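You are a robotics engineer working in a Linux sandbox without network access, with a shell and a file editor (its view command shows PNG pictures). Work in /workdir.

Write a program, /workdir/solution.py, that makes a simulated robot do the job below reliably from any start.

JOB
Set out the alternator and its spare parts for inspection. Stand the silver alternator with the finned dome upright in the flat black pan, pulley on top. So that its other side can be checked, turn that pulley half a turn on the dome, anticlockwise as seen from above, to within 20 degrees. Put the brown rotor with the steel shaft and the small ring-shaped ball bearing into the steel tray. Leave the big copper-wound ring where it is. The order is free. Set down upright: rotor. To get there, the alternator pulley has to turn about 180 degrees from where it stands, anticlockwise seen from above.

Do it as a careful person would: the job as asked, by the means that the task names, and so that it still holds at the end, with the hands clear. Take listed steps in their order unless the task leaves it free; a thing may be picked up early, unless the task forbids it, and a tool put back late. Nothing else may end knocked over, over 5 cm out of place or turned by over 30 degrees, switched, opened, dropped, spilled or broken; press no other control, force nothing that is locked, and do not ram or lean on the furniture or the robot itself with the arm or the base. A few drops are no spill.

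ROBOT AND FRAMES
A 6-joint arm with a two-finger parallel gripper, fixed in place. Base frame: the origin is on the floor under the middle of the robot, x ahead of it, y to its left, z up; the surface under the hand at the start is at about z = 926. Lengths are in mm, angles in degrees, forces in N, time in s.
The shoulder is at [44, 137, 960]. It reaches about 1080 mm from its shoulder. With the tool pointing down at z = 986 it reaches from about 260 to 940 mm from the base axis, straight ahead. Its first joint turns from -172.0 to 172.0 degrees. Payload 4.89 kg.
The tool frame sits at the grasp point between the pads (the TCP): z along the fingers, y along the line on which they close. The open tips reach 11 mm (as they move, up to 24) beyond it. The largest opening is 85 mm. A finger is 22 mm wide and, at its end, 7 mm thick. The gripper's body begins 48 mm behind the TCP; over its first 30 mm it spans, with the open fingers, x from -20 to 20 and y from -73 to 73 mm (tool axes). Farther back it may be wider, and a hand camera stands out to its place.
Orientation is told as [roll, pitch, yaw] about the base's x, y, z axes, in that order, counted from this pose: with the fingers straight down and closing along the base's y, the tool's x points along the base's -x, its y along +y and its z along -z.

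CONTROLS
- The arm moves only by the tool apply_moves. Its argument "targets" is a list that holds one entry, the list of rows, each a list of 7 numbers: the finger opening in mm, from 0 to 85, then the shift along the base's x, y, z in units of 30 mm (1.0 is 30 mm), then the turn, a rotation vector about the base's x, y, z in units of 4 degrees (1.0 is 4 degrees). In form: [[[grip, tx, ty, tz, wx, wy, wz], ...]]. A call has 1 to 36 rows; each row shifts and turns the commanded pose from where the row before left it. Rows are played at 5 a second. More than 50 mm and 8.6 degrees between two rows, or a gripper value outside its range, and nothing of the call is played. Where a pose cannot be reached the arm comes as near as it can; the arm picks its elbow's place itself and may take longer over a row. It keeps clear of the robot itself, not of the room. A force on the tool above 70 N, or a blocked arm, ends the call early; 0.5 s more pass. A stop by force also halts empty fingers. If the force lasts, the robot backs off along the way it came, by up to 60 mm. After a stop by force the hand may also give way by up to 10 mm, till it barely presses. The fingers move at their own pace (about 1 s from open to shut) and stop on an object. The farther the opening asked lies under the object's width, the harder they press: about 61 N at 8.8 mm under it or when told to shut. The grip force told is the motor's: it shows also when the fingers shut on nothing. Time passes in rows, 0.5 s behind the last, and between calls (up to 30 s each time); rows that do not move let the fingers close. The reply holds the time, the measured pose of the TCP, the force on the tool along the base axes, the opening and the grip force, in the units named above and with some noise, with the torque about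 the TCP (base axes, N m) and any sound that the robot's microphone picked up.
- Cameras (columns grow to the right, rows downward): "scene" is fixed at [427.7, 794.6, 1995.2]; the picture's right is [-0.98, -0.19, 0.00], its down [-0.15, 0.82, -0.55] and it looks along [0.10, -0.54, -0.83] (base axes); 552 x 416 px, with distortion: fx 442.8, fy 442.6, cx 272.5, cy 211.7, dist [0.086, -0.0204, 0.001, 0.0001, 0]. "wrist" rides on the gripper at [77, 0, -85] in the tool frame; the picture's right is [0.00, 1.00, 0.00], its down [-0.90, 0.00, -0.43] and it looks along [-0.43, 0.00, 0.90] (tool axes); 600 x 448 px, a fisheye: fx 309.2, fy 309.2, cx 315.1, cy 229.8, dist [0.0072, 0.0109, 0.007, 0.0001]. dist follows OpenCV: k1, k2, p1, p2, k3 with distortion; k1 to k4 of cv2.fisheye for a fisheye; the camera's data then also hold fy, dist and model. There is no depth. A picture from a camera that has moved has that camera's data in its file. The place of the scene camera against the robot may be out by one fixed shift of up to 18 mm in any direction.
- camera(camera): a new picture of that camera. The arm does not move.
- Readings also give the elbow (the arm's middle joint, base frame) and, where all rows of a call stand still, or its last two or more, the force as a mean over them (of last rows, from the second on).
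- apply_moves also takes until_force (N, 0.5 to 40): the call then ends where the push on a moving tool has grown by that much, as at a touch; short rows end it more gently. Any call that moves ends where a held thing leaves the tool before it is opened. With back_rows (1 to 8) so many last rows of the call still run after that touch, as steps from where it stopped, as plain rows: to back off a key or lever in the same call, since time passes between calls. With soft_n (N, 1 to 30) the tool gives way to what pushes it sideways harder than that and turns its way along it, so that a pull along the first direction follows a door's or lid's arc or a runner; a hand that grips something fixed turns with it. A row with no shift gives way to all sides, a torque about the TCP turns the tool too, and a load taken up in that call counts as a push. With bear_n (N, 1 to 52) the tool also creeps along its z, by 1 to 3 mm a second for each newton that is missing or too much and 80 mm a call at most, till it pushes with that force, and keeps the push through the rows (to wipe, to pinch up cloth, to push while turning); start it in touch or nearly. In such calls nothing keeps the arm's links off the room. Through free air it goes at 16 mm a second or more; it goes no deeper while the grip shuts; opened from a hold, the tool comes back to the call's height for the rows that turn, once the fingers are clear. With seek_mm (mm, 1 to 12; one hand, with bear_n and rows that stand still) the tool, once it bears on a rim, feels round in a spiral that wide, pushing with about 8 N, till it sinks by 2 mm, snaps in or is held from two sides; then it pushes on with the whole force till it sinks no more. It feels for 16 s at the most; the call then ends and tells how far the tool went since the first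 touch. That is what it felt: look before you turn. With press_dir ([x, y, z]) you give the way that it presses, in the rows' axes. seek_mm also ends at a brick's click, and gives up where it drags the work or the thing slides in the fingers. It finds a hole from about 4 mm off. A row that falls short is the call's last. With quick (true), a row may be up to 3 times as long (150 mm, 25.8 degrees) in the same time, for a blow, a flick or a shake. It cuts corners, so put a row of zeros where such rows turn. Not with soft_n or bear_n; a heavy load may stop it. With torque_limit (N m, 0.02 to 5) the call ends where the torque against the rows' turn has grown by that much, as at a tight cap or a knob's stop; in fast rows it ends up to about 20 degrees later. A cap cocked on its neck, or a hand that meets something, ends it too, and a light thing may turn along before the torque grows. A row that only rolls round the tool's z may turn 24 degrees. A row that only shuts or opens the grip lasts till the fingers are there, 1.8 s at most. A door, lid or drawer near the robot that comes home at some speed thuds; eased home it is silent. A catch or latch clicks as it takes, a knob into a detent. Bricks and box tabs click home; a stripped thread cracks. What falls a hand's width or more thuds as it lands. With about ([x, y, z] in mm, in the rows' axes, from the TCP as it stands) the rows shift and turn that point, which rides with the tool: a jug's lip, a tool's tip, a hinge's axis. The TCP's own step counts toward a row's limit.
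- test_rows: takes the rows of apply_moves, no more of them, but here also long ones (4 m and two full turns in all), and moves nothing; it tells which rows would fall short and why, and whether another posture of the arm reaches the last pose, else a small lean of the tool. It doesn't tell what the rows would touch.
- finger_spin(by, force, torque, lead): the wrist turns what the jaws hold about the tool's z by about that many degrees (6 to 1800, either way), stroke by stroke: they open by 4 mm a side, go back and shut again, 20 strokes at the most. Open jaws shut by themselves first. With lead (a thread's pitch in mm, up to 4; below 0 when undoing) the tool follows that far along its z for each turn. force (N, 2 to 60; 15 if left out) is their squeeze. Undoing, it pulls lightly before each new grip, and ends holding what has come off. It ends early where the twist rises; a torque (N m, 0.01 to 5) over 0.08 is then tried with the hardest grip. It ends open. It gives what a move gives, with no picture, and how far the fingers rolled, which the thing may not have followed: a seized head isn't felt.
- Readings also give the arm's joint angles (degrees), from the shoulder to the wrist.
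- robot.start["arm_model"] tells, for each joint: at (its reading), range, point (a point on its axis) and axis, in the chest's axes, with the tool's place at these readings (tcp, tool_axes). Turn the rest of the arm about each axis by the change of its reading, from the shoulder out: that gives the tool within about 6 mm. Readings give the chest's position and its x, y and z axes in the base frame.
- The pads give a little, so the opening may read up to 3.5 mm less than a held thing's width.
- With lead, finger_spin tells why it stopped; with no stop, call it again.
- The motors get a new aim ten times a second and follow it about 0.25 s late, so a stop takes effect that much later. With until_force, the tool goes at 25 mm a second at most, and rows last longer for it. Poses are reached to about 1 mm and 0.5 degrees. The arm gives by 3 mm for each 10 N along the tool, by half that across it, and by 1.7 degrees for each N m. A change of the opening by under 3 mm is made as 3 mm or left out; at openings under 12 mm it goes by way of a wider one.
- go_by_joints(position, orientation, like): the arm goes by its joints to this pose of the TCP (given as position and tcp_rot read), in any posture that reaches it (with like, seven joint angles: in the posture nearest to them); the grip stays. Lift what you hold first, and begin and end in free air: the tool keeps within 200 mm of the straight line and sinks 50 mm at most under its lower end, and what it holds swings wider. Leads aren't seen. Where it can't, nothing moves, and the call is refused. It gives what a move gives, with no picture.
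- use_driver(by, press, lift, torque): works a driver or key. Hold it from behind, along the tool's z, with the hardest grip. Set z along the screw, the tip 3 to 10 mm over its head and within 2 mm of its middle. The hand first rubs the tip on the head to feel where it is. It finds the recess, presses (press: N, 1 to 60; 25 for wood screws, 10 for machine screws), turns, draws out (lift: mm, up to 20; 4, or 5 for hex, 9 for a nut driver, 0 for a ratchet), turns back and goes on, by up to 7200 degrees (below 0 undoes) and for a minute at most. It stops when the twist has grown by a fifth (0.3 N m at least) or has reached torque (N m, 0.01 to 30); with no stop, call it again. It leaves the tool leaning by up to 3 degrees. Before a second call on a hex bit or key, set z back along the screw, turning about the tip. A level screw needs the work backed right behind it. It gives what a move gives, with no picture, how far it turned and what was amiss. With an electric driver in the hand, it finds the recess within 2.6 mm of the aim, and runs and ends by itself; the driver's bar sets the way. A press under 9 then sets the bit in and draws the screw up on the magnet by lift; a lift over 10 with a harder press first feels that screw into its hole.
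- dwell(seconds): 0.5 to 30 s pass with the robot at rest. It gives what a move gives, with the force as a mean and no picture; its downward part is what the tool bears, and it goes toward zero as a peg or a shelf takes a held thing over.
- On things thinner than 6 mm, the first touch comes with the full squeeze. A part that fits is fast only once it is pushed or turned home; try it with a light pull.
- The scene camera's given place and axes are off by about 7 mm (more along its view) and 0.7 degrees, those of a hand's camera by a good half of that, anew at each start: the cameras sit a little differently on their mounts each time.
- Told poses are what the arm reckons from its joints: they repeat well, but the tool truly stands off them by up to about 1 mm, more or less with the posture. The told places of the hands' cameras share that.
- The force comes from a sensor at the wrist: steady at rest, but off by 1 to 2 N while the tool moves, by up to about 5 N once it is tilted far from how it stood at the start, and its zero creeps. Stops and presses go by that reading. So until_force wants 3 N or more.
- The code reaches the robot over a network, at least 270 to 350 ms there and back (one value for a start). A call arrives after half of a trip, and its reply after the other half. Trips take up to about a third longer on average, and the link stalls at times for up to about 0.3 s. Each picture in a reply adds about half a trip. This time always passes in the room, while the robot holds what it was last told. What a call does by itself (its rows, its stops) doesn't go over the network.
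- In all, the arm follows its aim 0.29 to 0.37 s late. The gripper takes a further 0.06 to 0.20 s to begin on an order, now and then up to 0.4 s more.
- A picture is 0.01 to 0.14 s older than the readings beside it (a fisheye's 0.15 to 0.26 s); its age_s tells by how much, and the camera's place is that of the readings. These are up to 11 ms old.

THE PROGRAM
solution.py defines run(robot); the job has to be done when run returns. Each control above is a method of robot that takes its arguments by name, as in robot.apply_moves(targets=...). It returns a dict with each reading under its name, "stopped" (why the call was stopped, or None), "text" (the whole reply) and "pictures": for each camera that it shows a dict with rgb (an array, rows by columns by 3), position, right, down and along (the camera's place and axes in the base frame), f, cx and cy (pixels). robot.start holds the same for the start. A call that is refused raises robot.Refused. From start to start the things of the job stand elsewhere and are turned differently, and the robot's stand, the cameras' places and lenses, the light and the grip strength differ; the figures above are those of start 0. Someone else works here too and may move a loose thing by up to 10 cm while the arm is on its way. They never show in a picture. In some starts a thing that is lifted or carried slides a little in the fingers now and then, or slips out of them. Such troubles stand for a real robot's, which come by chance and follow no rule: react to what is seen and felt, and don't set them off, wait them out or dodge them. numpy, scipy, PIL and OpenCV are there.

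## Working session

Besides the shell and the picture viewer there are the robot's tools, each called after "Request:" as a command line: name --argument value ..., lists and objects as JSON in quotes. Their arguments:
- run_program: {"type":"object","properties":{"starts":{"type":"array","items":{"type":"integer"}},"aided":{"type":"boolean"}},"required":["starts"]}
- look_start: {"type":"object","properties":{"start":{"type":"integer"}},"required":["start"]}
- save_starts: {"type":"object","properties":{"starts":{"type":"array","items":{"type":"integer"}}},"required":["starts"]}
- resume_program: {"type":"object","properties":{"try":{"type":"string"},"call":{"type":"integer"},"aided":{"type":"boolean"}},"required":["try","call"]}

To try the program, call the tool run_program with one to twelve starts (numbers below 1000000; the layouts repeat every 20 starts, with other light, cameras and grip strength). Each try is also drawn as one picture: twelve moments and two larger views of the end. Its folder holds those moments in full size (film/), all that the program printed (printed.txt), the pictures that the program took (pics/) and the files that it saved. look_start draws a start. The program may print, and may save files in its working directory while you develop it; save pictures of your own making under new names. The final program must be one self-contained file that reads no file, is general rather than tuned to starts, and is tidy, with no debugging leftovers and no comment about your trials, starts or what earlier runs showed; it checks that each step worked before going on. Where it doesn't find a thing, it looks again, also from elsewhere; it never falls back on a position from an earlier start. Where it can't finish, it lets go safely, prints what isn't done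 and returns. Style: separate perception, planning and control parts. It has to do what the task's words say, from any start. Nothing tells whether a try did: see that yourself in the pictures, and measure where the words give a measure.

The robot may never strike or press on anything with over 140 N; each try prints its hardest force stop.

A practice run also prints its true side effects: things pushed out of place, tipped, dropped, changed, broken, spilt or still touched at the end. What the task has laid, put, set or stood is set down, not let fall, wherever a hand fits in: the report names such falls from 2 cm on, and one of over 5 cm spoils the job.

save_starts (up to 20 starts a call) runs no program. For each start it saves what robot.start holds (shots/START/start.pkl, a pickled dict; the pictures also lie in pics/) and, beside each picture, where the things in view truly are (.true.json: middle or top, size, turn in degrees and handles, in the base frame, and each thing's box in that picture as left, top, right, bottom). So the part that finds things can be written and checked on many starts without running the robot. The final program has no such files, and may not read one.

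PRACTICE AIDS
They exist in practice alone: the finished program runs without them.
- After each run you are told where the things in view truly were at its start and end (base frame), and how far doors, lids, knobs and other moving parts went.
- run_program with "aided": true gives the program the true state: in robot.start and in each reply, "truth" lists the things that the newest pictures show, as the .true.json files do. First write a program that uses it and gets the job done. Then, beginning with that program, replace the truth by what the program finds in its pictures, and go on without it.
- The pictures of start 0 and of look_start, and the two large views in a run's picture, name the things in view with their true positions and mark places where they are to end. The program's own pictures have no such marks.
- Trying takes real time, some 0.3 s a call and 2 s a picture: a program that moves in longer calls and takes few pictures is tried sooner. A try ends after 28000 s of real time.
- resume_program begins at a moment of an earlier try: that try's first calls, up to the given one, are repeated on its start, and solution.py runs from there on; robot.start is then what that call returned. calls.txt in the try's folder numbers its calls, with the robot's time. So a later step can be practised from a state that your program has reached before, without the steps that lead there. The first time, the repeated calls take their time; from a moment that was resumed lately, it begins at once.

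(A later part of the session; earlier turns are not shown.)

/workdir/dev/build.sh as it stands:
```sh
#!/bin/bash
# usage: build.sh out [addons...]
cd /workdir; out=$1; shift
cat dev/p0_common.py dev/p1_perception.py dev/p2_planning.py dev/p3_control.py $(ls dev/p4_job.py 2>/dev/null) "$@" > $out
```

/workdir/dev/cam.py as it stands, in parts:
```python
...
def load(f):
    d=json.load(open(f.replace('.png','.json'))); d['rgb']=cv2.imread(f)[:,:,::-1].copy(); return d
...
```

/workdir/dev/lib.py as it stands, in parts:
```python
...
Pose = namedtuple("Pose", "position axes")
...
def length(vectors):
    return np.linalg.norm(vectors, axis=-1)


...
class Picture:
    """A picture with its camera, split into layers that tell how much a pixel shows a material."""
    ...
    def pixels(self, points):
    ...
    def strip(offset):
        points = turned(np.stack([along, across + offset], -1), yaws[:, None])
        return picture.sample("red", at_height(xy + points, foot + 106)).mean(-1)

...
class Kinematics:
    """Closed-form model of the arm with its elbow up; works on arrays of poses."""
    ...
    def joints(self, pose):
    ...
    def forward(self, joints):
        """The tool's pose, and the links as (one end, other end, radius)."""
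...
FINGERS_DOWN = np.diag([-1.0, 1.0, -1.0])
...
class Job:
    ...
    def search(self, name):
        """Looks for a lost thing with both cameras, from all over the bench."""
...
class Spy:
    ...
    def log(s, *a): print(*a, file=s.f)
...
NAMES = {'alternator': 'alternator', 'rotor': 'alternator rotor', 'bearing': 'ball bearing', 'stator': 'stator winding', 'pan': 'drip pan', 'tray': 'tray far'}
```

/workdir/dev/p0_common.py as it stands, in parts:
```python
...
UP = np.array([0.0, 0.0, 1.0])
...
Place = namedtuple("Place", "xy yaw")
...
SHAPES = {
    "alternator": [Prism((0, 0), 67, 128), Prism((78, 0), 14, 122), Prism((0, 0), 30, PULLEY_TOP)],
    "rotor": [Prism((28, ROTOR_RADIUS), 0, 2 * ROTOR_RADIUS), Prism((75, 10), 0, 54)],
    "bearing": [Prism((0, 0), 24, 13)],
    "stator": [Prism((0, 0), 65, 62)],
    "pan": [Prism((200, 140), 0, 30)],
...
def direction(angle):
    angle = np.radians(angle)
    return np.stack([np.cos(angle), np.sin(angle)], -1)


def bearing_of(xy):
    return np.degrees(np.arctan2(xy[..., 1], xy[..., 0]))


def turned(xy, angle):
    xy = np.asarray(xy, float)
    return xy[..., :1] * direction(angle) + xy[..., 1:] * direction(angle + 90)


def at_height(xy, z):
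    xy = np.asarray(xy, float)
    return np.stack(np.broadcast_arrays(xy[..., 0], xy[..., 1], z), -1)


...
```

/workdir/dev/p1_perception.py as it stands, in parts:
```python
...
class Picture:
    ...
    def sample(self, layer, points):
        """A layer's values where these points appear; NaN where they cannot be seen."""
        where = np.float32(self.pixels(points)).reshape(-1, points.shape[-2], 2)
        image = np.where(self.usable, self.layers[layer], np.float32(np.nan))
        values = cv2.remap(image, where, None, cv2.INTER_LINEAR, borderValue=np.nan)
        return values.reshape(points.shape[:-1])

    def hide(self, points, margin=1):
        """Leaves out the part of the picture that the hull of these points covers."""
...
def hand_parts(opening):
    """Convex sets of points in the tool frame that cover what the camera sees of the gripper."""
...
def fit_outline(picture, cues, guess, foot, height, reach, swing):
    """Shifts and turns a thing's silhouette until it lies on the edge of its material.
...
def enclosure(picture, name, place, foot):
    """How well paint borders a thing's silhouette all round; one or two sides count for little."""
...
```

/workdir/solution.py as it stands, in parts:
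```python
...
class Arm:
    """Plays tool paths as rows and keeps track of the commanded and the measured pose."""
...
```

View /workdir/runs/008_start1/film.png

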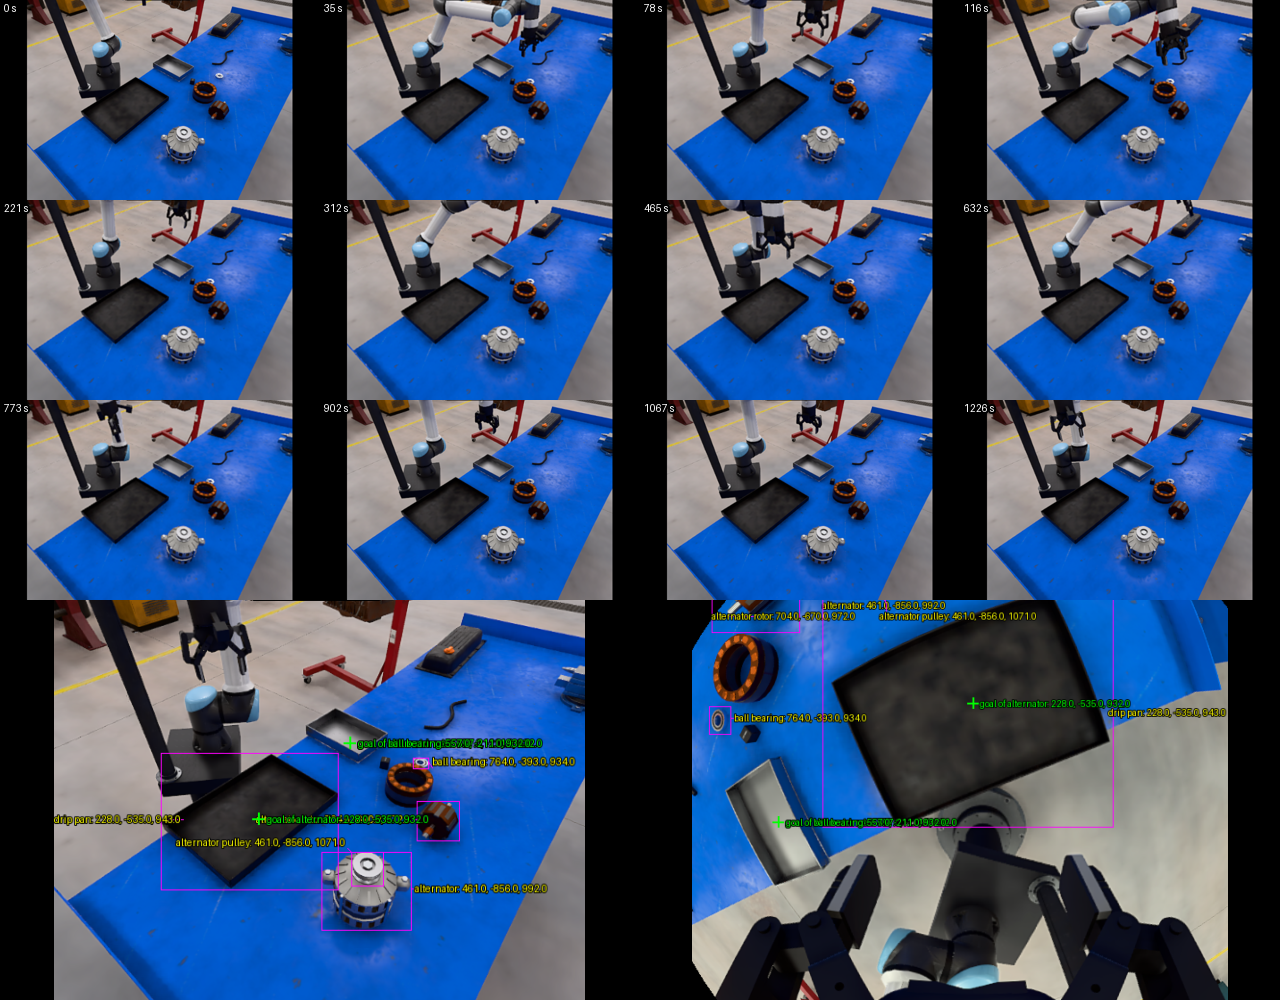

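```bash
cd /workdir && cat dev/mont.py dev/cam.py; python - <<'E'
import pickle, numpy as np
for i in range(20):
    s=pickle.load(open(f'shots/{i}/start.pkl','rb')); s2=pickle.load(open(f'shots/{i+20}/start.pkl','rb'))
    print(i, s['position'], s['joint angles'][0], np.round(s['pictures']['scene']['position']), np.round(s2['pictures']['scene']['position']))
E
python dev/mont.py /tmp/m.png 4 $(for i in 0 1 2 3 4 5 6 7 8 9 10 11; do ls shots/$i/pics/*scene.png; done); grep "robot's body" runs/008_start1/log.txt | cut -c1-80 | head -20
```

```text
import sys,cv2,numpy as np
out=sys.argv[1]; n=int(sys.argv[2]); fs=sys.argv[3:]
ims=[cv2.resize(cv2.imread(f),(600,448)) for f in fs]
for i,f in zip(ims,fs): cv2.putText(i,f[-28:],(5,15),0,0.5,(0,255,255),1)
while len(ims)%n: ims.append(ims[0]*0)
m=np.vstack([np.hstack(ims[i:i+n]) for i in range(0,len(ims),n)])
if m.shape[1]>1800: m=cv2.resize(m,None,fx=1800/m.shape[1],fy=1800/m.shape[1],interpolation=cv2.INTER_AREA)
cv2.imwrite(out,m)
import numpy as np, cv2, json
def load(f):
    d=json.load(open(f.replace('.png','.json'))); d['rgb']=cv2.imread(f)[:,:,::-1].copy(); return d
def proj(d,P):
    P=np.asarray(P,float); A=np.array([d['right'],d['down'],d['along']]); q=(P-d['position'])@A.T
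    k=d['dist']
    if d['model']=='fisheye':
        r=np.hypot(q[...,0],q[...,1])+1e-9; t=np.arctan2(r,q[...,2]); td=t*(1+k[0]*t**2+k[1]*t**4+k[2]*t**6+k[3]*t**8)
        x=q[...,0]/r*td; y=q[...,1]/r*td
    else:
        a=q[...,0]/q[...,2]; b=q[...,1]/q[...,2]; r2=a*a+b*b; g=1+k[0]*r2+k[1]*r2**2+k[4]*r2**3
        x=a*g+2*k[2]*a*b+k[3]*(r2+2*a*a); y=b*g+k[2]*(r2+2*b*b)+2*k[3]*a*b
    return np.stack([d['f']*x+d['cx'],d['fy']*y+d['cy']],-1)
def plane(d,o,u,v,half,res=3,grid=10):
    t=np.arange(-half*res,half*res)/res
    P=np.array(o)+t[None,:,None]*np.array(u)-t[:,None,None]*np.array(v)
    m=proj(d,P).astype(np.float32)
    im=cv2.remap(d['rgb'],m[...,0],m[...,1],cv2.INTER_CUBIC)[:,:,::-1].copy()
    if grid:
        for a in range(-half,half,grid):
            for b in range(-half,half,grid):
                cv2.circle(im,(int((a+half)*res),int((b+half)*res)),2 if a%50==0 and b%50==0 else 1,(0,255,0) if a and b else (0,0,255),-1)
    return im
0 [439.5, 178.1, 1250.6] 6.5 [ 428.  795. 1995.] [1255.  548. 1939.]
1 [386.2, -38.7, 1316.4] -30.8 [  286. -1248.  1696.] [  508. -1263.  1702.]
2 [330.2, -203.9, 1302.7] -60.4 [1154. -654. 1626.] [ 924. -597. 1852.]
3 [245.4, -405.6, 1218.2] -82.9 [ 867. -430. 1931.] [ 902. -219. 1829.]
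4 [74.5, -555.5, 1282.5] -102.5 [1161. -353. 1638.] [1136. -627. 1956.]
5 [302.3, -243.3, 1341.3] -68.1 [  59.  618. 1679.] [ 676.  741. 1822.]
6 [446.4, -115.2, 1250.5] -36.0 [-114. -967. 1702.] [ 777.  160. 1962.]
7 [361.6, -140.6, 1287.2] -48.7 [ 694. -894. 1939.] [ 858. -811. 1984.]
8 [474.1, 3.1, 1255.4] -18.4 [1364.   56. 1915.] [ 823. -592. 1814.]
9 [229.4, -415.9, 1220.3] -85.2 [  289. -1261.  1750.] [   73. -1278.  1624.]
10 [428.3, 204.4, 1235.4] 10.5 [ 858. -927. 1860.] [1286. -199. 1947.]
11 [421.6, -255.2, 1267.4] -52.9 [  -37. -1041.  1828.] [-186. -640. 1928.]
12 [474.1, 8.6, 1245.2] -17.7 [ 1009. -1094.  1707.] [ 911.  147. 1866.]
13 [148.2, -450.6, 1224.1] -95.9 [ 974.  -18. 1888.] [1266.  138. 2065.]
14 [512.4, 77.5, 1247.9] -7.3 [    6. -1022.  1625.] [1134.   74. 1831.]
15 [361.3, -140.9, 1285.6] -48.8 [-177. -951. 1934.] [  939. -1143.  1658.]
16 [330.8, -340.2, 1261.6] -69.5 [ 910.  122. 1771.] [ 979.  113. 1728.]
17 [207.4, -426.4, 1307.4] -88.2 [ 718.  -31. 1929.] [  -22. -1083.  1824.]
18 [477.0, 50.5, 1289.7] -11.7 [-156. -715. 1751.] [  672. -1172.  1800.]
19 [329.0, -341.9, 1255.4] -69.7 [1582.  -12. 1886.] [  96. -946. 1858.]
84 apply 6  t 164.3 [179.4, -418.9, 1302.6] [-0.2, 10.2, 62.1] F [0.2, 0.4, 0.3]
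85 apply 4  t 165.7 [179.4, -418.9, 1302.7] [-0.2, 10.2, 62.2] F [0.2, 0.5, 0.1]
262 apply 12  t 555.0 [200.9, -436.3, 1303.6] [0.2, 10.1, 101.1] F [2.0, 1.3, -0
263 apply 12  t 556.5 [201.1, -436.2, 1303.9] [0.2, 10.1, 101.1] F [1.5, 1.2, -0
418 apply 14  t 873.1 [-59.7, -621.4, 1235.3] [0.1, 12.6, 80.5] F [1.7, 1.1, 0.3
419 apply 6  t 874.4 [-60.2, -620.8, 1234.9] [0.2, 12.6, 80.5] F [1.6, 0.8, 0.2]
426 apply 12  t 888.4 [202.1, -433.7, 1302.7] [-0.2, 9.9, 100.2] F [1.2, 0.8, 0.
427 apply 12  t 889.9 [202.0, -433.7, 1302.7] [-0.2, 9.9, 100.2] F [1.4, 1.1, 0.
591 apply 12  t 1224.0 [200.6, -437.3, 1299.0] [0.7, 9.0, 107.6] F [1.5, 1.1, 0.
592 apply 11  t 1225.5 [200.7, -437.3, 1299.0] [0.7, 9.0, 107.5] F [1.6, 1.1, 0.
```

View /tmp/m.png

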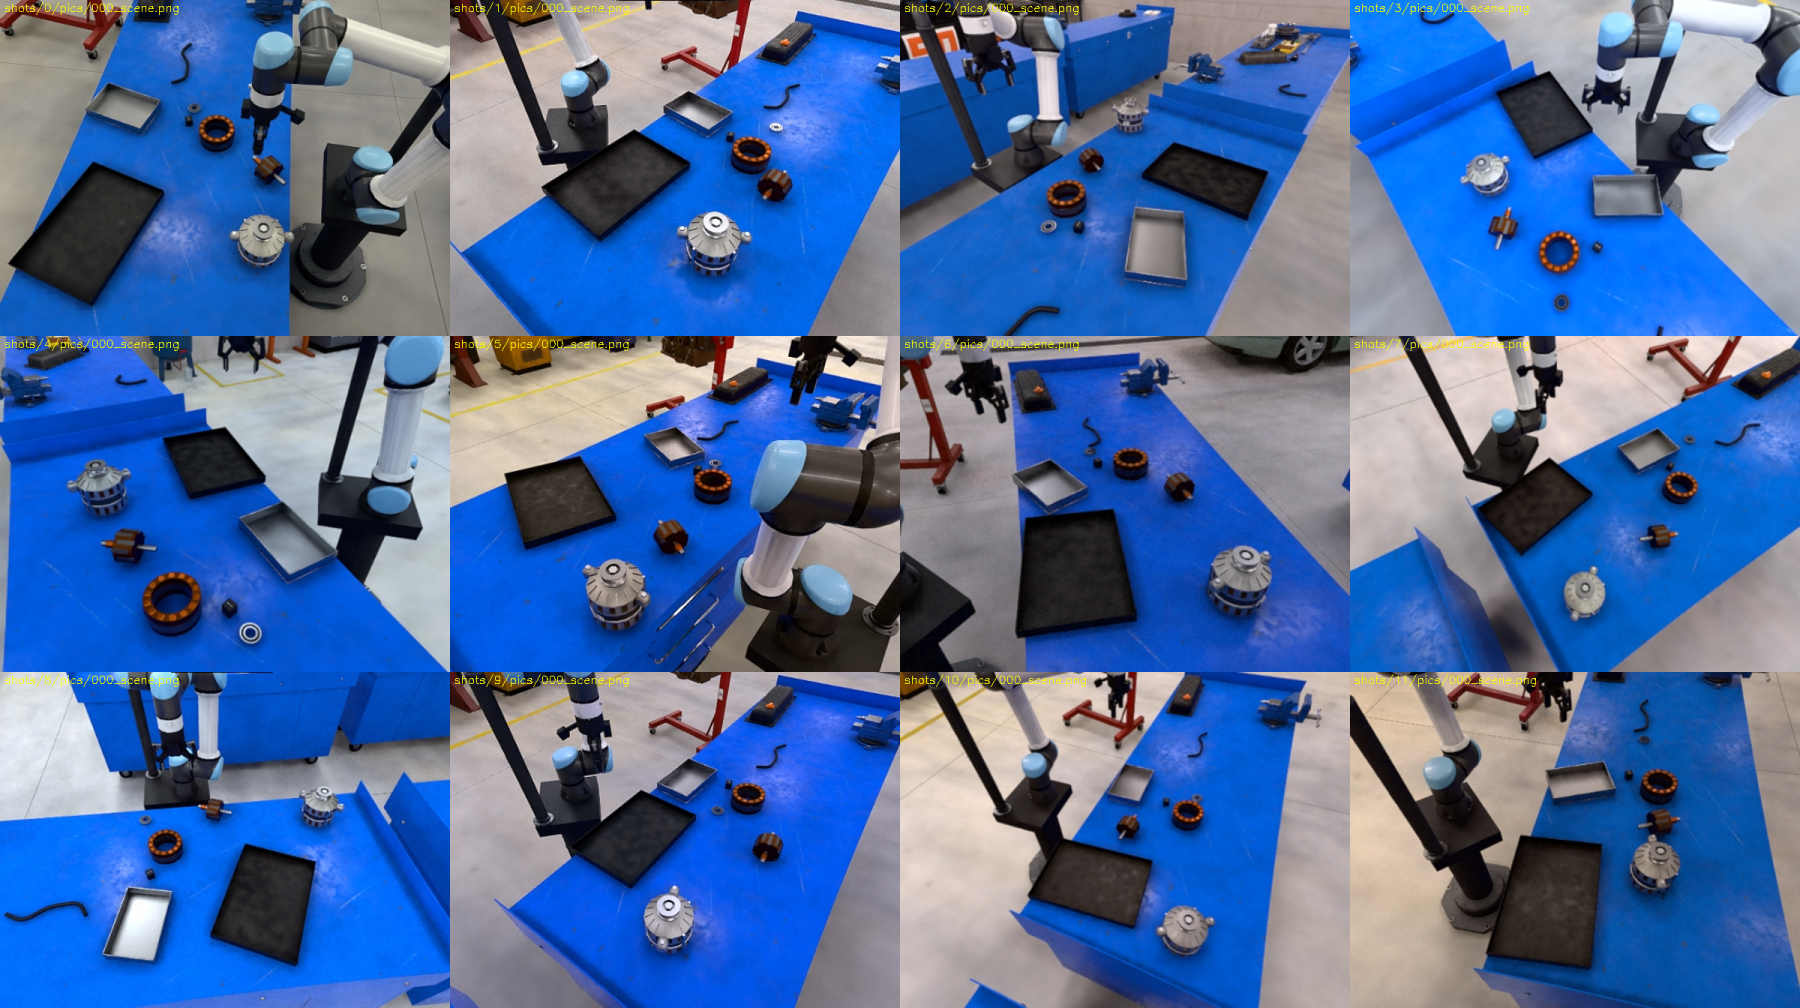

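```bash
cd /workdir && dev/build.sh dev/lib.py dev/dbg.py && cat > /tmp/mast.py <<'E'
import sys; sys.path.insert(0,'dev')
from lib import *
from scipy.optimize import least_squares
import re
# montage pixel -> picture pixel
obs={1:[(548,140),(500,50)],2:[(990,160),(945,70)],3:[(1646,140),(1662,80)],4:[(337,470),(358,370)],7:[(1476,460),(1430,380)],9:[(543,810),(503,720)],10:[(1003,800),(955,720)],11:[(1430,845),(1385,760)]}
rays=[]
for i,ps in obs.items():
    s=pickle.load(open(f'shots/{i}/start.pkl','rb')); P=Picture(s['pictures']['scene']); h,w=P.usable.shape
    for u,v in ps:
        px=np.array([(u-450*(i%4))/450*w,(v-336*(i//4))/336*h])
        r=least_squares(lambda q:P.pixels(P.position+np.array([q[0],q[1],1000])@P.axes)-px,[0,0]).x
        rays.append((P.position,np.array([r[0],r[1],1000])@P.axes))
f=lambda m:[np.cross(m-p[:2],d[:2]/length(d[:2])) for p,d in rays]
r=least_squares(f,[0,-200]); print(r.x,r.fun); m=r.x
K=Kinematics(s)
for run in ('008_start1','008_start3'):
  for l in open(f'runs/{run}/log.txt'):
    if "robot's body" in l:
        p,r=[eval(x) for x in re.findall(r'\[[-0-9., ]+\]',l)[:2]]
        pose=Pose(np.array(p),Rotation.from_euler('xyz',r,degrees=True).as_matrix()@FINGERS_DOWN)
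        j=K.joints(pose); _,links=K.forward(j)
        t=np.linspace(0,1,41)[:,None]
        print(j,[round(length((a+t*(b-a))[:,:2]-m).min()) for a,b,_ in links], l[l.index('short by'):].strip()[:16])
E
python /tmp/mast.py 2>&1 | grep -v Warn
```

```text
  f=lambda m:[np.cross(m-p[:2],d[:2]/length(d[:2])) for p,d in rays]
[ -83.8 -152.5] [  4.2  43.6 -15.1  21.3 -39.   -7.6   3.1  26.6 -15.    9.1 -25.7 -27.8  -5.8  20.1  15.2  -4.6]
[ -89.3  -10.8   78.6   77.    94.7 -151.8] [346, 272, 146, 197, 310, 362] short by 17.0 mm
[ -89.3  -10.8   78.6   76.9   94.7 -151.9] [346, 272, 146, 197, 310, 362] short by 4.0 mm 
[-90.   -9.2  77.5  78.2  88.3 169. ] [341, 263, 144, 203, 312, 365] short by 4.0 mm 
[-90.   -9.2  77.4  78.2  88.3 169.1] [341, 263, 144, 203, 313, 366] short by 4.0 mm 
[-114.3   11.1   68.1   91.4   86.9  165.5] [233, 135, 68, 277, 336, 414] short by 9.0 mm 
[-114.4   11.    68.3   91.5   87.   165.5] [234, 136, 68, 276, 336, 414] short by 7.0 mm 
[-90.   -9.4  77.7  78.   88.1 169.9] [342, 265, 144, 202, 312, 365] short by 4.0 mm 
[-90.   -9.4  77.7  78.   88.1 169.9] [342, 265, 144, 202, 312, 365] short by 4.0 mm 
[-90.3  -8.7  77.3  77.4  87.9 162.3] [339, 260, 143, 206, 314, 368] short by 4.0 mm 
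[-90.3  -8.7  77.3  77.4  87.9 162.5] [339, 260, 143, 206, 314, 368] short by 4.0 mm 
[-81.4 -12.1  81.5  78.1  86.8 156.5] [353, 274, 165, 222, 334, 385] short by 42.0 mm
[-81.4 -12.   81.5  78.1  86.8 156.5] [353, 273, 165, 222, 334, 385] short by 9.0 mm 
[-103.9   -3.    77.2   83.3   85.7  157.7] [308, 229, 103, 201, 293, 357] short by 25.0 mm
[-103.9   -2.9   77.1   83.1   85.7  157.7] [308, 229, 103, 201, 293, 357] short by 10.0 mm
[-113.3   34.5   31.5   83.2   86.8  170.2] [206, 84, 84, 408, 452, 532] short by 42.0 mm
[-113.3   34.6   31.5   83.2   86.8  170.2] [206, 84, 84, 409, 452, 533] short by 7.0 mm 
[-103.5    1.2   69.7   86.3   86.5  169.2] [294, 202, 104, 223, 309, 373] short by 14.0 mm
[-103.5    1.3   69.6   86.2   86.6  169.2] [294, 201, 104, 224, 310, 374] short by 10.0 mm
[-113.3   35.2   30.    82.    87.1  170. ] [206, 86, 86, 410, 453, 535] short by 40.0 mm
[-113.3   35.2   29.9   81.9   87.1  170.3] [206, 86, 86, 410, 453, 535] short by 8.0 mm 
[-113.4   35.1   30.5   82.3   87.1  170.2] [205, 86, 86, 411, 454, 535] short by 7.0 mm 
[-113.4   35.1   30.5   82.3   87.1  170.2] [205, 86, 86, 411, 454, 535] short by 10.0 mm
```

```bash
cd /workdir && cat > dev/probe_mast.py <<'E'
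def run(robot):
    K=Kinematics(robot.start); arm=Arm(robot); out=[]
    import re
    def test(js):
        P=K.forward(np.array(js,float))[0]
        pts=np.vstack([arm.pose.position,P.position]); R=Rotation.from_matrix(np.concatenate([[arm.pose.axes],P.axes]))
        rows=np.hstack([np.full((len(js),1),85),np.diff(pts,axis=0)/30,(R[1:]*R[:-1].inv()).as_rotvec(degrees=True)/4])
        r=robot.test_rows(targets=[rows.tolist()]); return r
    for q2 in range(-30,80,10):
        for slope in range(40,150,10):
            q3=slope-q2
            if not 12<q3<150: continue
            goal=np.array([-50,q2,q3,slope,90,0.])
            if K.forward(goal)[0].position[2]<900: continue
            js=[arm.joints+(goal-arm.joints)*t for t in (.25,.5,.75,1)]+[goal+[-3*k,0,0,0,0,0] for k in range(1,32)]
            try: r=test(js); out.append((js,r['text']))
            except robot.Refused as e: out.append((js,'REF '+str(e)))
    pickle.dump(out,open('mast.pkl','wb')); print(len(out), out[20][1][:600])
E
dev/build.sh solution.py dev/dbg.py dev/probe_mast.py
```

```text
(no output)
```

Request:
run_program --starts '[1]' --aided true

```text
start 1: the program ran to its end; ended at 24 s after 72 calls; force stops 0; side effects: none; picture: runs/009_start1/film.png
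truly, at the start (base frame, mm): alternator middle [461.0, -856.0, 992.0], turned 166.0 degrees; drip pan top [228.0, -535.0, 932.0], turned -140.0 degrees; alternator pulley middle [461.0, -856.0, 1071.0], turned to -0.0 degrees (shut 0.0, open 360.0); alternator rotor middle [704.0, -670.0, 972.0], turned 43.0 degrees; tray far top [557.0, -211.0, 932.0], turned -52.0 degrees; ball bearing middle [843.0, -347.0, 934.0], turned -176.0 degrees
truly, at the end (base frame, mm): alternator middle [461.0, -856.0, 992.0], turned 166.0 degrees; drip pan top [228.0, -535.0, 932.0], turned -140.0 degrees; alternator pulley middle [461.0, -856.0, 1071.0], turned to -0.0 degrees (shut 0.0, open 360.0); alternator rotor middle [704.0, -670.0, 972.0], turned 43.0 degrees; tray far top [557.0, -211.0, 932.0], turned -52.0 degrees; ball bearing middle [843.0, -347.0, 934.0], turned -176.0 degrees
truly, parts that move: alternator pulley turns from 0 (shut) to 360 (open) degrees: -0 at the start, -0 to -0 on the way, -0 at the end
72 would fall short: row 18, 19, 20, 21, 22, 23, 24, 25, 26, 27, 28, 29, 30, 31, 32, 33, 34, 35 (row 18: the arm would meet the robot's body; short by 4.0 mm and 1.0 degrees; no clear posture reaches the last pose from here; it does with the tool turned by [-4.0, -30.0, 0.0] degrees about the base axes)
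```

```bash
cd /workdir && cat > /tmp/mast2.py <<'E'
import sys; sys.path.insert(0,'dev')
from lib import *
import re
s=pickle.load(open(f'shots/1/start.pkl','rb')); K=Kinematics(s)
D=[];last=None
for js,t in pickle.load(open('runs/009_start1/mast.pkl','rb')):
    m=re.search(r'short: row (\d+).*?\(row \d+: ([^;]*)',t)
    q=js[-1]
    if q[1]!=last: print(); print(int(q[1]),end=': '); last=q[1]
    print(int(q[1]+q[2]),'>',(int(js[int(m[1])-1][0]), m[2][-4:]) if m else t[:5],end='  ')
    if m and 'body' in m[2]: D.append(js[int(m[1])-1]+[1.5,0,0,0,0,0])
D=np.array(D); print()
from scipy.optimize import least_squares
_,links=K.forward(D)
t=np.linspace(0,1,21)[:,None,None]
C=np.concatenate([a+t*(b-a) for a,b,_ in links]); R=np.concatenate([[r]*21 for _,_,r in links])[:,None]
def gap(p):
    pole=length(C[...,:2]-p[:2])-p[2]
    head=length(C-p[3:6])-p[6]
    return (np.minimum(pole,head)-R).min(0)
for z in (1600,1700):
  r=least_squares(gap,[-70,-160,40,0,-200,z,70],loss='soft_l1',f_scale=5); print(r.x,r.fun)
E
python /tmp/mast2.py
```

```text
-30: 40 > (-137, 'body')  50 > (-86, 'body')  60 > (-74, 'body')  70 > (-101, 'body')  80 > (-113, 'body')  90 > (-113, 'body')  100 > (-113, 'body')  110 > (-116, 'body')  
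-20: 40 > (-119, 'body')  50 > (-77, 'body')  60 > (-77, 'body')  70 > (-95, 'body')  80 > (-110, 'body')  90 > (-107, 'body')  100 > (-110, 'body')  110 > (-110, 'body')  120 > (-110, 'body')  
-10: 40 > (-104, 'body')  50 > (-89, 'body')  60 > (-89, 'body')  70 > (-92, 'body')  80 > (-107, 'body')  90 > (-110, 'body')  100 > (-110, 'body')  110 > (-110, 'body')  120 > (-107, 'body')  
0: 40 > (-89, 'body')  50 > (-95, 'body')  60 > (-92, 'body')  70 > (-95, 'body')  80 > (-107, 'body')  90 > (-116, 'body')  100 > (-116, 'body')  110 > (-116, 'body')  120 > (-116, 'body')  
10: 40 > (-95, 'body')  50 > (-98, 'body')  60 > (-101, 'body')  70 > (-110, 'body')  80 > (-116, 'body')  90 > (-116, 'body')  100 > (-116, 'body')  110 > (-116, 'body')  120 > (-116, 'body')  
20: 40 > (-98, 'body')  50 > (-104, 'body')  60 > (-110, 'body')  70 > (-110, 'body')  80 > (-110, 'body')  90 > (-110, 'body')  100 > (-110, 'body')  110 > (-110, 'body')  120 > (-110, 'body')  
30: 50 > (-113, 'body')  60 > (-113, 'body')  70 > (-113, 'body')  80 > (-113, 'body')  90 > (-113, 'body')  100 > (-113, 'body')  110 > (-113, 'body')  
40: 60 > (-119, 'body')  70 > (-116, 'body')  80 > (-116, 'body')  90 > (-116, 'body')  100 > (-116, 'body')  110 > (-116, 'body')  
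50: 70 > (-131, 'body')  80 > (-131, 'body')  90 > (-131, 'body')  100 > (-131, 'body')  
60: 80 > every  90 > every  
[-125.4 -108.7   87.6  -86.9  -71.9 1504.3  117.3] [ 18.6   0.6   8.  -11.2   2.8   5.4   5.1  -2.4  -3.8   3.    7.2  -3.2  -5.1  22.1  13.7  13.8  13.7 -18.6  -7.1  -2.2   4.   -4.   13.7  13.8  13.8  22.2  -5.1  -9.7   3.6   8.2   0.2  -4.   -4.
  -3.7  -3.8   3.8   5.9   8.1  -0.9  -3.9  -3.9  -3.9  -3.9  -4.   27.1  11.9  -3.3  -3.3  -3.3  -3.3  -3.3  -3.3  -3.3  -6.   -6.   -6.   -6.   -6.   -6.   -6.    0.6  11.8  11.8  11.8  11.8  11.8
  -1.4  -1.4  -1.4  -1.4]
[-136.8  -87.5  108.1  -97.2  -60.2 1504.5  126.1] [ 14.2  -1.2   7.   -7.4   2.9   3.    2.9  -5.3  -6.2   1.2   6.7  -0.5  -2.6  18.3  10.7  10.8  10.7 -18.1  -5.8  -0.1   6.4  -1.3  10.8  10.9  10.7  18.3  -2.3  -5.8   6.6  11.    2.5  -5.3  -5.2
  -5.3  -5.1   8.7  10.5   8.5   0.   -5.3  -5.3  -5.3  -5.3  -5.3  23.    7.9  -7.3  -7.3  -7.3  -7.3  -7.3  -7.3  -7.3  -4.   -4.   -4.   -4.   -4.   -4.   -4.    4.1  15.3  15.3  15.3  15.3  15.3
  -2.   -2.   -2.   -2. ]
```

```bash
cd /workdir && cat >> /tmp/mast2.py <<'E'
print('----')
D=D[D[:,1]>=-20]
def gap2(p,J):
    pan=J[:,0]; sh=np.radians(J[:,1]); sl=np.radians(J[:,1]+J[:,2])
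    out=at_height(direction(pan),0.)
    bend=K.base+K.upper_arm*(np.sin(sh)[:,None]*out+np.cos(sh)[:,None]*UP)
    t=np.linspace(0,1,11)[:,None,None]
    C=bend+t*K.forearm*(np.sin(sl)[:,None]*out+np.cos(sl)[:,None]*UP)
    R=np.array([p[7]]+[0]*9+[p[8]])[:,None]
    pole=length(C[...,:2]-p[:2])-p[2]
    head=length(C-p[3:6])-p[6]
    return (np.minimum(pole,head)-R).min(0)
rng=np.random.default_rng(0); best=[]
for k in range(40):
  r=least_squares(gap2,np.array([-84,-152,70,-50,-150,1600,110,15,5])+rng.normal(size=9)*[15,15,5,40,40,40,10,0,0],args=(D,),loss='soft_l1',f_scale=5); best.append((r.cost,r.x,r.fun))
best.sort(key=lambda b:b[0])
for b in best[:3]: print(b)
import json,glob
for i in range(20):
    T={t['name']:t for f in glob.glob(f'shots/{i}/pics/*.true.json') for t in json.load(open(f))}
    o=[]
    for n in ('alternator','drip pan'):
        xy=np.array(T[n].get('centre',T[n].get('top')))[:2]-K.base[:2]; o+=[round(bearing_of(xy)-np.degrees(np.arcsin(134/length(xy)))),round(length(xy))]
    print(i,o,end='; ')
E
python /tmp/mast2.py | sed -n '/----/,$p'
```

```text
----
(np.float64(795.1328418550794), array([-120.7, -123.3,  116.4,  402.2,  -82.7, 1419.2,  341.1,   15.8,   22.6]), array([ -4.6,   1.6, -23.4,   6.4,   8.9,  16.3,   8.9,   1.8,  -5.4,   6.6,   6.3,   1.2,   2.2,   2.8,  -1. ,  -1. ,  -1. ,   2.8,  -3. ,  -3. ,  -3. ,  -3. ,  -3. ,  -3. ,  -3. ,  -3.2,  -3. ,
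        -7.6,  -3.7,   0.1,  11.3,  -3.2,  -3.1,  -3.2,  -3.2,  -2.6,  12.1,  18.1,   3.1,   3.1,   3.1,   3.1,   3.1,   3.1,   3.1,  -5.4,  -5.4,  -5.4,  -5.4,  -5.4,  -5.4,  -5.4,  -1.3,  10. ,
        10. ,  10. ,  10. ,  10. ,  -1.6,  -1.6,  -1.6,  -1.6]))
(np.float64(1116.722905718591), array([-119.9, -121.4,  115.5,  -46.6,  -84.1, 1482.7,  113.5,   18.6,   26.2]), array([-8.4, 15.3, 10.9, -5.7, -6.6, 21. ,  7. , -0.3, -7.9, -2.8, -1.3, -2. ,  1.5, -6.4, 15. , 17.3, 17. , 25.3, -3.1, -9.8,  0.6,  4.7, -1.8, -1.7, -2. , -2.2, -1.2,  2. ,  3.4,  5.9, -0.8, -2.1,
       -2.1, -2.1, -2.2, -1.9, 30.9, 15.7,  0.6,  0.6,  0.6,  0.6,  0.6,  0.6,  0.6, -6.8, -6.8, -6.8, -6.8, -6.8, -6.8, -6.8, -1.8,  9.4,  9.4,  9.4,  9.4,  9.4, -1.5, -1.5, -1.5, -1.5]))
(np.float64(1125.5565717245004), array([-122. , -118.2,  119.5,  -47.4,  -80.5, 1481.5,  114.5,   17.4,   21.9]), array([ -6.6,  13.9,   9.8,  -5.4,  -6.8,  24.3,  11.1,   3.7,  -4.2,  -3.6,  -1.5,  -1.8,   1.7,  -6.6,  14.3,  16. ,  16.2,  24.2,  -3.6, -10.1,   0.5,   4.6,  -2.2,  -2.3,  -2.6,  -3. ,  -2.2,
         2.5,   4. ,   6.5,  -0.4,  -2.8,  -2.7,  -2.8,  -3. ,  -2.8,  30.6,  15.4,   0.3,   0.3,   0.3,   0.3,   0.3,   0.3,   0.3,  -6. ,  -6. ,  -6. ,  -6. ,  -6. ,  -6. ,  -6. ,  -0.8,  10.4,
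        10.4,  10.4,  10.4,  10.4,  -1.5,  -1.5,  -1.5,  -1.5]))Traceback (most recent call last):
  File "/tmp/mast2.py", line 42, in <module>
    T={t['name']:t for f in glob.glob(f'shots/{i}/pics/*.true.json') for t in json.load(open(f))}
       ~^^^^^^^^
TypeError: string indices must be integers, not 'str'
```

```bash
cd /workdir && cat dev/t_plan.py; cat dev/t_scene.py dev/t_wrist.py; python - <<'E'
import sys; sys.path.insert(0,'dev')
from lib import *
import json,glob
for i in range(20):
    T={}
    for f in glob.glob(f'shots/{i}/pics/*.true.json'):
        d=json.load(open(f)); 
        for v in d.values():
            if isinstance(v,list): T.update({t['name']:t for t in v})
    o=[]
    for n in ('alternator','drip pan','alternator rotor','ball bearing','tray far'):
        xy=np.array(T[n].get('centre',T[n].get('top')))[:2]-[60,0]; o+=[(round(bearing_of(xy)-np.degrees(np.arcsin(134/length(xy)))),round(length(xy)))]
    print(i,o)
E
```

```text
import sys; sys.path.insert(0,'/workdir/dev')
from lib import *
for s in range(20):
    d=pickle.load(open(f'shots/{s}/start.pkl','rb')); K=Kinematics(d); B=Bench(); P=Planner(K,B)
    T={t['name']:t for t in json.load(open(f'shots/{s}/pics/000_scene.true.json'))['things'][::-1]}
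    pic=Picture(d['pictures']['scene']); B.height=T['alternator']['foot_top_z'][0]; B.corners=find_bench(pic,B.height,K.base[:2],1400)
    for n, m in NAMES.items():
        if m in T: t=T[m]; B.places[n] = Place(np.array(t.get('centre', t.get('top')))[:2], t['yaw'])
    if 'stator' not in B.places:
        a,b=(spot_candidates(pic,n,B,K.base[:2],1250)[0].place.xy for n in('stator','tray')); B.places['stator']=Place(a-b+B.places['tray'].xy,0)
    q=np.delete(d['joint angles'],2); out=[]; t0=time.time()
    for n in P.tray_order(q)+['alternator']:
        g,c=P.transfer(n,q)
        if g is None: out+=[n,'NONE']; continue
        dr,c2=P.drop(n,g)
        try: path=P.carry(n,g,dr); h=path.position[[0,20],2]-P.grasp_pose(n,g,B.height).position[2]
        except Setback: h='NOCARRY'
        box=B.places[DESTINATION[n]]
        out+=['|',n[:3],'lean',g.lean,'c',round(c-c2),round(c2),turned(dr.xy-box.xy,-box.yaw).round(),h]
        B.places[n]=Place(dr.xy,dr.heading+90)
    st=P.pulley_stroke(180,q)
    print(s,*out,'| st',st.lean,np.ptp(st.heading),round(time.time()-t0,1))
import sys; sys.path.insert(0,'/workdir/dev')
from lib import *
import os
res={n:[] for n in LOOKS}
for s in sorted(map(int,os.listdir('shots'))):
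    d=pickle.load(open(f'shots/{s}/start.pkl','rb')); pic=Picture(d['pictures']['scene'])
    T={t['name']:t for t in json.load(open(f'shots/{s}/pics/000_scene.true.json'))['things'][::-1]}
    t0=time.time(); B=Bench(); B.corners=find_bench(pic,926,np.array([60.,0]),1400)
    for n in LOOKS:
        c=spot_candidates(pic,n,B,np.array([60.,0]),1250)
        if not c: print(s,n,'none'); continue
        for part in placed_parts(n,c[0].place,926): pic.hide(part)
        t=T.get(NAMES[n]); e=length(c[0].place.xy-np.array(t.get('centre',t.get('top')))[:2]) if t else 0
        ey=abs(wrap(c[0].place.yaw-t['yaw'],180)) if t and LOOKS[n].period else 0
        sec=max([x.score for x in c if length(x.place.xy-c[0].place.xy)>120]+[0])
        res[n].append((e,ey,c[0].score,sec))
        if e>75 or sec>0.7*c[0].score: print(s,n,round(e),round(ey),*['%s %.2f'%(x.place.xy,x.score) for x in c[:3]])
print(time.time()-t0)
np.set_printoptions(precision=2)
for n,r in res.items(): print(n,'min',np.min(r,0),'med',np.median(r,0),'max',np.max(r,0))
import sys; sys.path.insert(0,'/workdir/dev')
from lib import *
import glob
def load(f):
    d=pickle.load(open(f,'rb')); d['pic']['rgb']=cv2.imread(f.replace('.pkl','.png'))[:,:,::-1].copy()
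    d['pose']=Pose(np.array(d['last']['position']),Rotation.from_euler('xyz',d['last']['tcp_rot'],degrees=True).as_matrix()@FINGERS_DOWN); return d
if __name__=='__main__':
  for r in sorted(glob.glob('runs/005*')):
    D=[load(f) for f in sorted(glob.glob(r+'/v*wrist.pkl'))]
    ms=[measure_mount(d['pic'],d['pose'],d['last']['width']) for d in D]
    print('   told',[d['pose'].axes.T@(d['pic']['position']-d['pose'].position) for d in D[:3]]) if r.endswith('100') else 0
    M=np.array([m for m in ms if m is not None]); m=np.median(M,0); out=[r[-3:],len(M),m,M.std(0)]
    for d,n in zip(D[1:],['tray','bearing','bearing','rotor','alternator','pan']):
        t=d['truth'][NAMES[n]]; xy=np.array(t.get('centre',t.get('top')))[:2]; z=d['truth']['alternator']['foot_top_z'][0]
        pic=Picture(d['pic'],d['pose'].position+d['pose'].axes@m-d['pic']['position']); p=measure(pic,n,Bench(z),xy+20,160)
        if p is None: out+=[n[:3],None]; continue
        out+=[n[:3],(d['pose'].axes.T@at_height(p.xy-xy,0))[:2]]+([round(wrap(p.yaw-t['yaw'],180),1)] if n!='bearing' else [])
        if n=='alternator': out+=['nut',round(measure_nut(pic,p,z)%60)]
    print(*out)
0 [(31, 487), (16, 934), (-8, 345), (-27, 681), (-16, 929)]
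1 [(-73, 945), (-86, 561), (-54, 929), (-33, 856), (-37, 540)]
2 [(32, 524), (6, 858), (-17, 437), (-43, 627), (-20, 870)]
3 [(-76, 878), (-103, 664), (-62, 893), (-43, 890), (-56, 469)]
4 [(-75, 990), (-97, 659), (-60, 936), (-37, 821), (-53, 544)]
5 [(24, 496), (0, 874), (-9, 417), (-47, 676), (-36, 845)]
6 [(-70, 972), (-72, 547), (-45, 921), (-18, 803), (-30, 543)]
7 [(-57, 906), (-66, 463), (-33, 894), (5, 906), (-5, 704)]
8 [(42, 704), (10, 831), (0, 380), (-46, 388), (-20, 850)]
9 [(-80, 944), (-77, 549), (-53, 966), (-47, 729), (-36, 560)]
10 [(-41, 1045), (-54, 697), (-33, 598), (-2, 811), (-6, 488)]
11 [(-72, 853), (-94, 651), (-59, 824), (-23, 859), (-49, 526)]
12 [(-61, 1045), (-69, 564), (-48, 845), (-32, 731), (-29, 524)]
13 [(-70, 875), (-77, 547), (-54, 767), (-41, 650), (-24, 626)]
14 [(-63, 971), (-61, 531), (-48, 824), (-28, 1075), (-21, 626)]
15 [(-95, 959), (-84, 541), (-77, 894), (-65, 972), (-53, 603)]
16 [(-67, 981), (-91, 638), (-54, 889), (-28, 926), (-28, 554)]
17 [(-80, 916), (-99, 631), (-53, 1013), (-30, 891), (-43, 563)]
18 [(-62, 1000), (-73, 501), (-51, 802), (-29, 1002), (-16, 622)]
19 [(-66, 1001), (-79, 568), (-50, 861), (-27, 1031), (-32, 573)]
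```

```bash
cd /workdir && grep -h "stopped in" runs/008_start3/calls.txt runs/008_start3/printed.txt | head -3; ls runs/008_start3 | head -30 | tr '\n' ' '; python dev/mont.py /tmp/m.png 3 runs/008_start3/v107_wrist.png runs/008_start3/v041_wrist.png runs/008_start3/v053_wrist.png runs/008_start3/v164_wrist.png runs/008_start1/v025_wrist.png runs/008_start1/v028_wrist.png; cat > /tmp/t.py <<'E'
import sys; sys.path.insert(0,'/workdir/dev')
from t_wrist import *
for f in ('025','028'):
  d=load(f'runs/008_start1/v{f}_wrist.pkl')
  for z in (928,939):
    pic=Picture(d['pic'],d['pose'].position+d['pose'].axes@np.array([ 78.4,   1.8, -81.7])-d['pic']['position'])
    for part in hand_parts(85): pic.hide(d['pose'].position+part@d['pose'].axes.T,3)
    p,s=fit_outline(pic,[('pan','unpainted')],Place(np.array([212.4,-493.8]),41.2),z,15,150,45); print(p,s,enclosure(pic,'pan',p,z))
E
python /tmp/t.py
```

```text
b028.pkl b044.pkl b065.pkl b155.pkl calls.txt film film.png log.txt pics printed.txt solution.py v000_scene.pkl v000_scene.png v000_wrist.pkl v000_wrist.png v003_wrist.pkl v003_wrist.png v010_wrist.pkl v010_wrist.png v013_wrist.pkl v013_wrist.png v016_wrist.pkl v016_wrist.png v019_wrist.pkl v019_wrist.png v022_wrist.pkl v022_wrist.png v025_wrist.pkl v025_wrist.png v028_wrist.pkl Place(xy=array([ 222.6, -533.5]), yaw=np.float64(39.79375)) 0.44039965 0.49824771679002744
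Place(xy=array([ 215.9, -533.5]), yaw=np.float64(39.79375)) 0.41918862 0.2524387829526053
Place(xy=array([ 226.9, -531.2]), yaw=np.float64(40.2625)) 0.4826132 0.6658871500899914
Place(xy=array([ 215.8, -535.3]), yaw=np.float64(39.79375)) 0.46470028 0.28562753036437244
```

View /tmp/m.png

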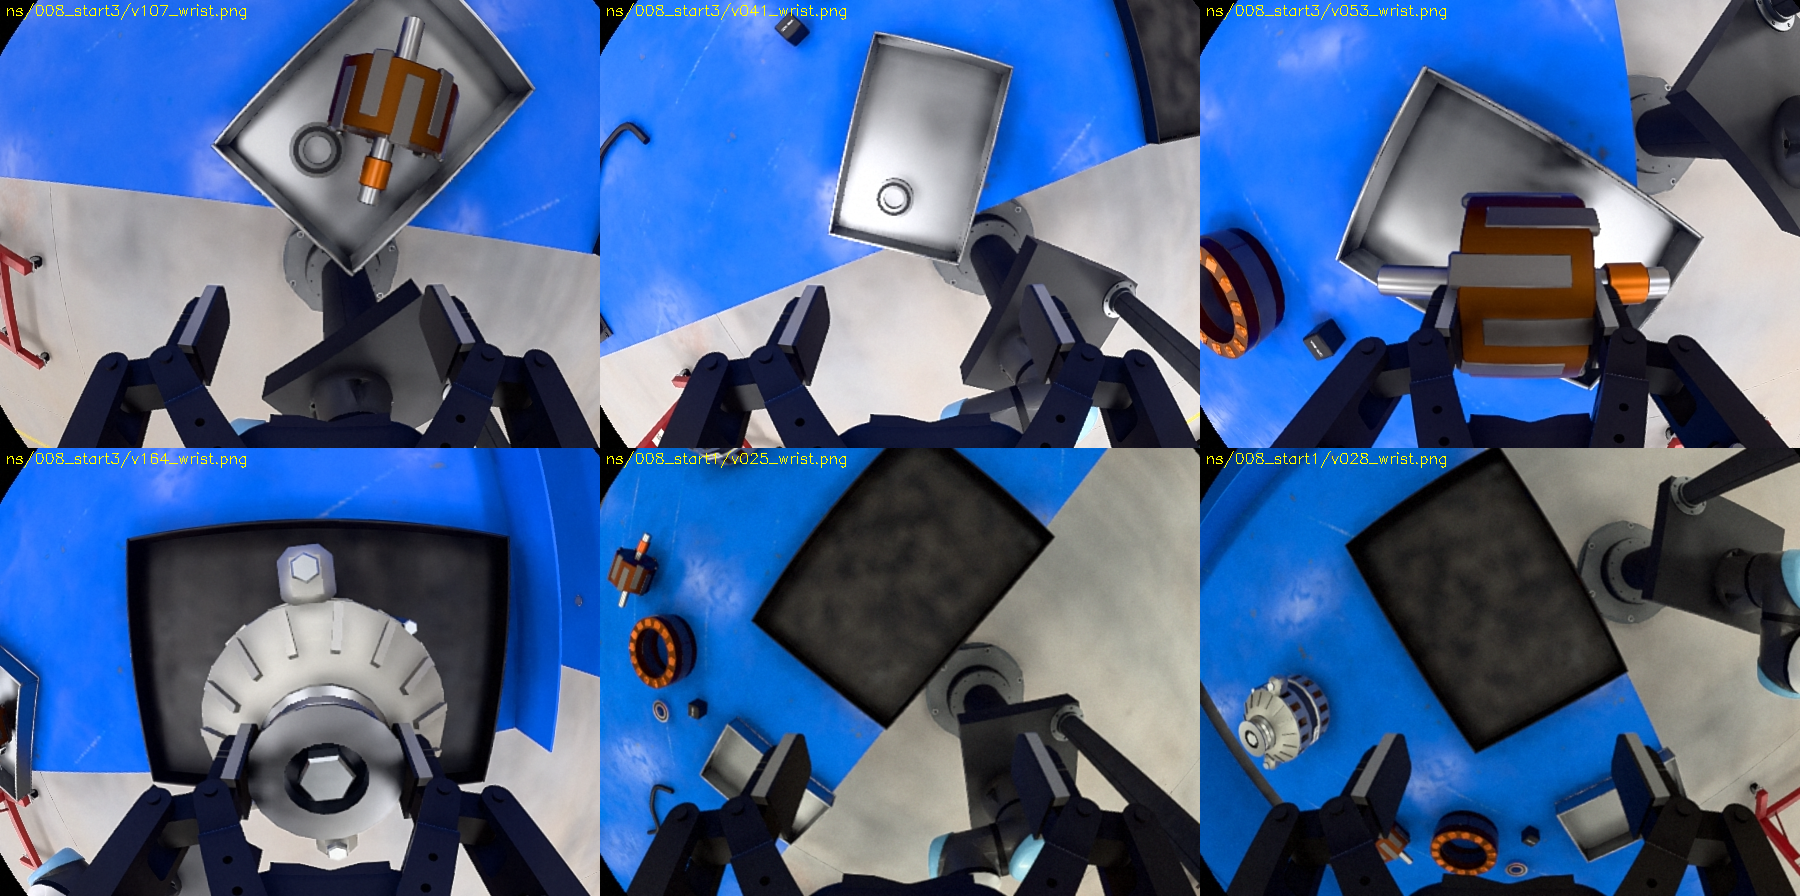

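```bash
cd /workdir && cat > /tmp/t.py <<'E'
import sys; sys.path.insert(0,'/workdir/dev')
from t_wrist import *
np.set_printoptions(precision=2)
for r,f,n,m in (('008_start1','028','pan',[78.4,1.8,-81.7]),('008_start3','022','pan',[82.9,-4,-87.8]),('008_start3','152','pan',[82.9,-4,-87.8]),('008_start3','164','pan',[82.9,-4,-87.8]),('008_start3','025','tray',[82.9,-4,-87.8]),('008_start3','107','tray',[82.9,-4,-87.8])):
    d=load(f'runs/{r}/v{f}_wrist.pkl'); t=d['truth'][NAMES[n]]; xy=np.array(t['top'][:2]); z=928+SHAPES[n][0].height
    pic=Picture(d['pic'],d['pose'].position+d['pose'].axes@np.array(m)-d['pic']['position'])
    h=np.array(SHAPES[n][0].half); o=[]
    for ax in (0,1):
      for sg in (1,-1):
        s=np.arange(-25,25,.5); u=np.linspace(-.6,.6,30)*h[1-ax]
        P=np.zeros((len(s),30,2)); P[...,ax]=sg*(h[ax]+s[:,None]); P[...,1-ax]=u
        v=np.nanmedian(pic.sample('blue' if n=='pan' else 'paint',at_height(xy+turned(P,t['yaw']),z)),1)
        w=np.nanmedian(pic.sample('paint',at_height(xy+turned(P,t['yaw']),z)),1)
        g=np.gradient(ndimage.gaussian_filter1d(v,2)); o.append((s[np.nan_to_num(g).argmax()],s[(w>.5).argmax()]))
    print(r,f,n,np.array(o).T.tolist(), t.get('size'), pic.position)
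E
python /tmp/t.py 2>&1 | grep -v -i warn
```

```text
008_start1 028 pan [[-2.0, -6.0, -3.0, -2.5], [-2.0, -5.5, -2.5, -25.0]] [388.0, 268.0] [ 210.3  -490.94 1395.78]
008_start3 022 pan [[-3.0, -4.0, 2.0, -6.0], [-3.5, -2.5, -25.0, -6.5]] [388.0, 268.0] [  29.03 -648.31 1391.76]
008_start3 152 pan [[-4.5, -3.0, 1.5, -5.0], [-4.5, 0.0, -25.0, -5.5]] [388.0, 268.0] [  39.36 -664.08 1391.18]
008_start3 164 pan [[-6.0, -2.0, 23.0, -2.5], [-6.0, -0.5, -25.0, -2.5]] [388.0, 268.0] [  71.09 -711.21 1240.04]
008_start3 025 tray [[-3.5, -25.0, -3.5, 0.0], [-3.0, -25.0, -3.0, 0.0]] [228.0, 148.0] [ 423.01 -278.17 1301.98]
008_start3 107 tray [[-3.0, -25.0, -2.5, -1.5], [-3.0, -25.0, -2.0, -1.5]] [228.0, 148.0] [ 435.07 -233.57 1202.97]
```

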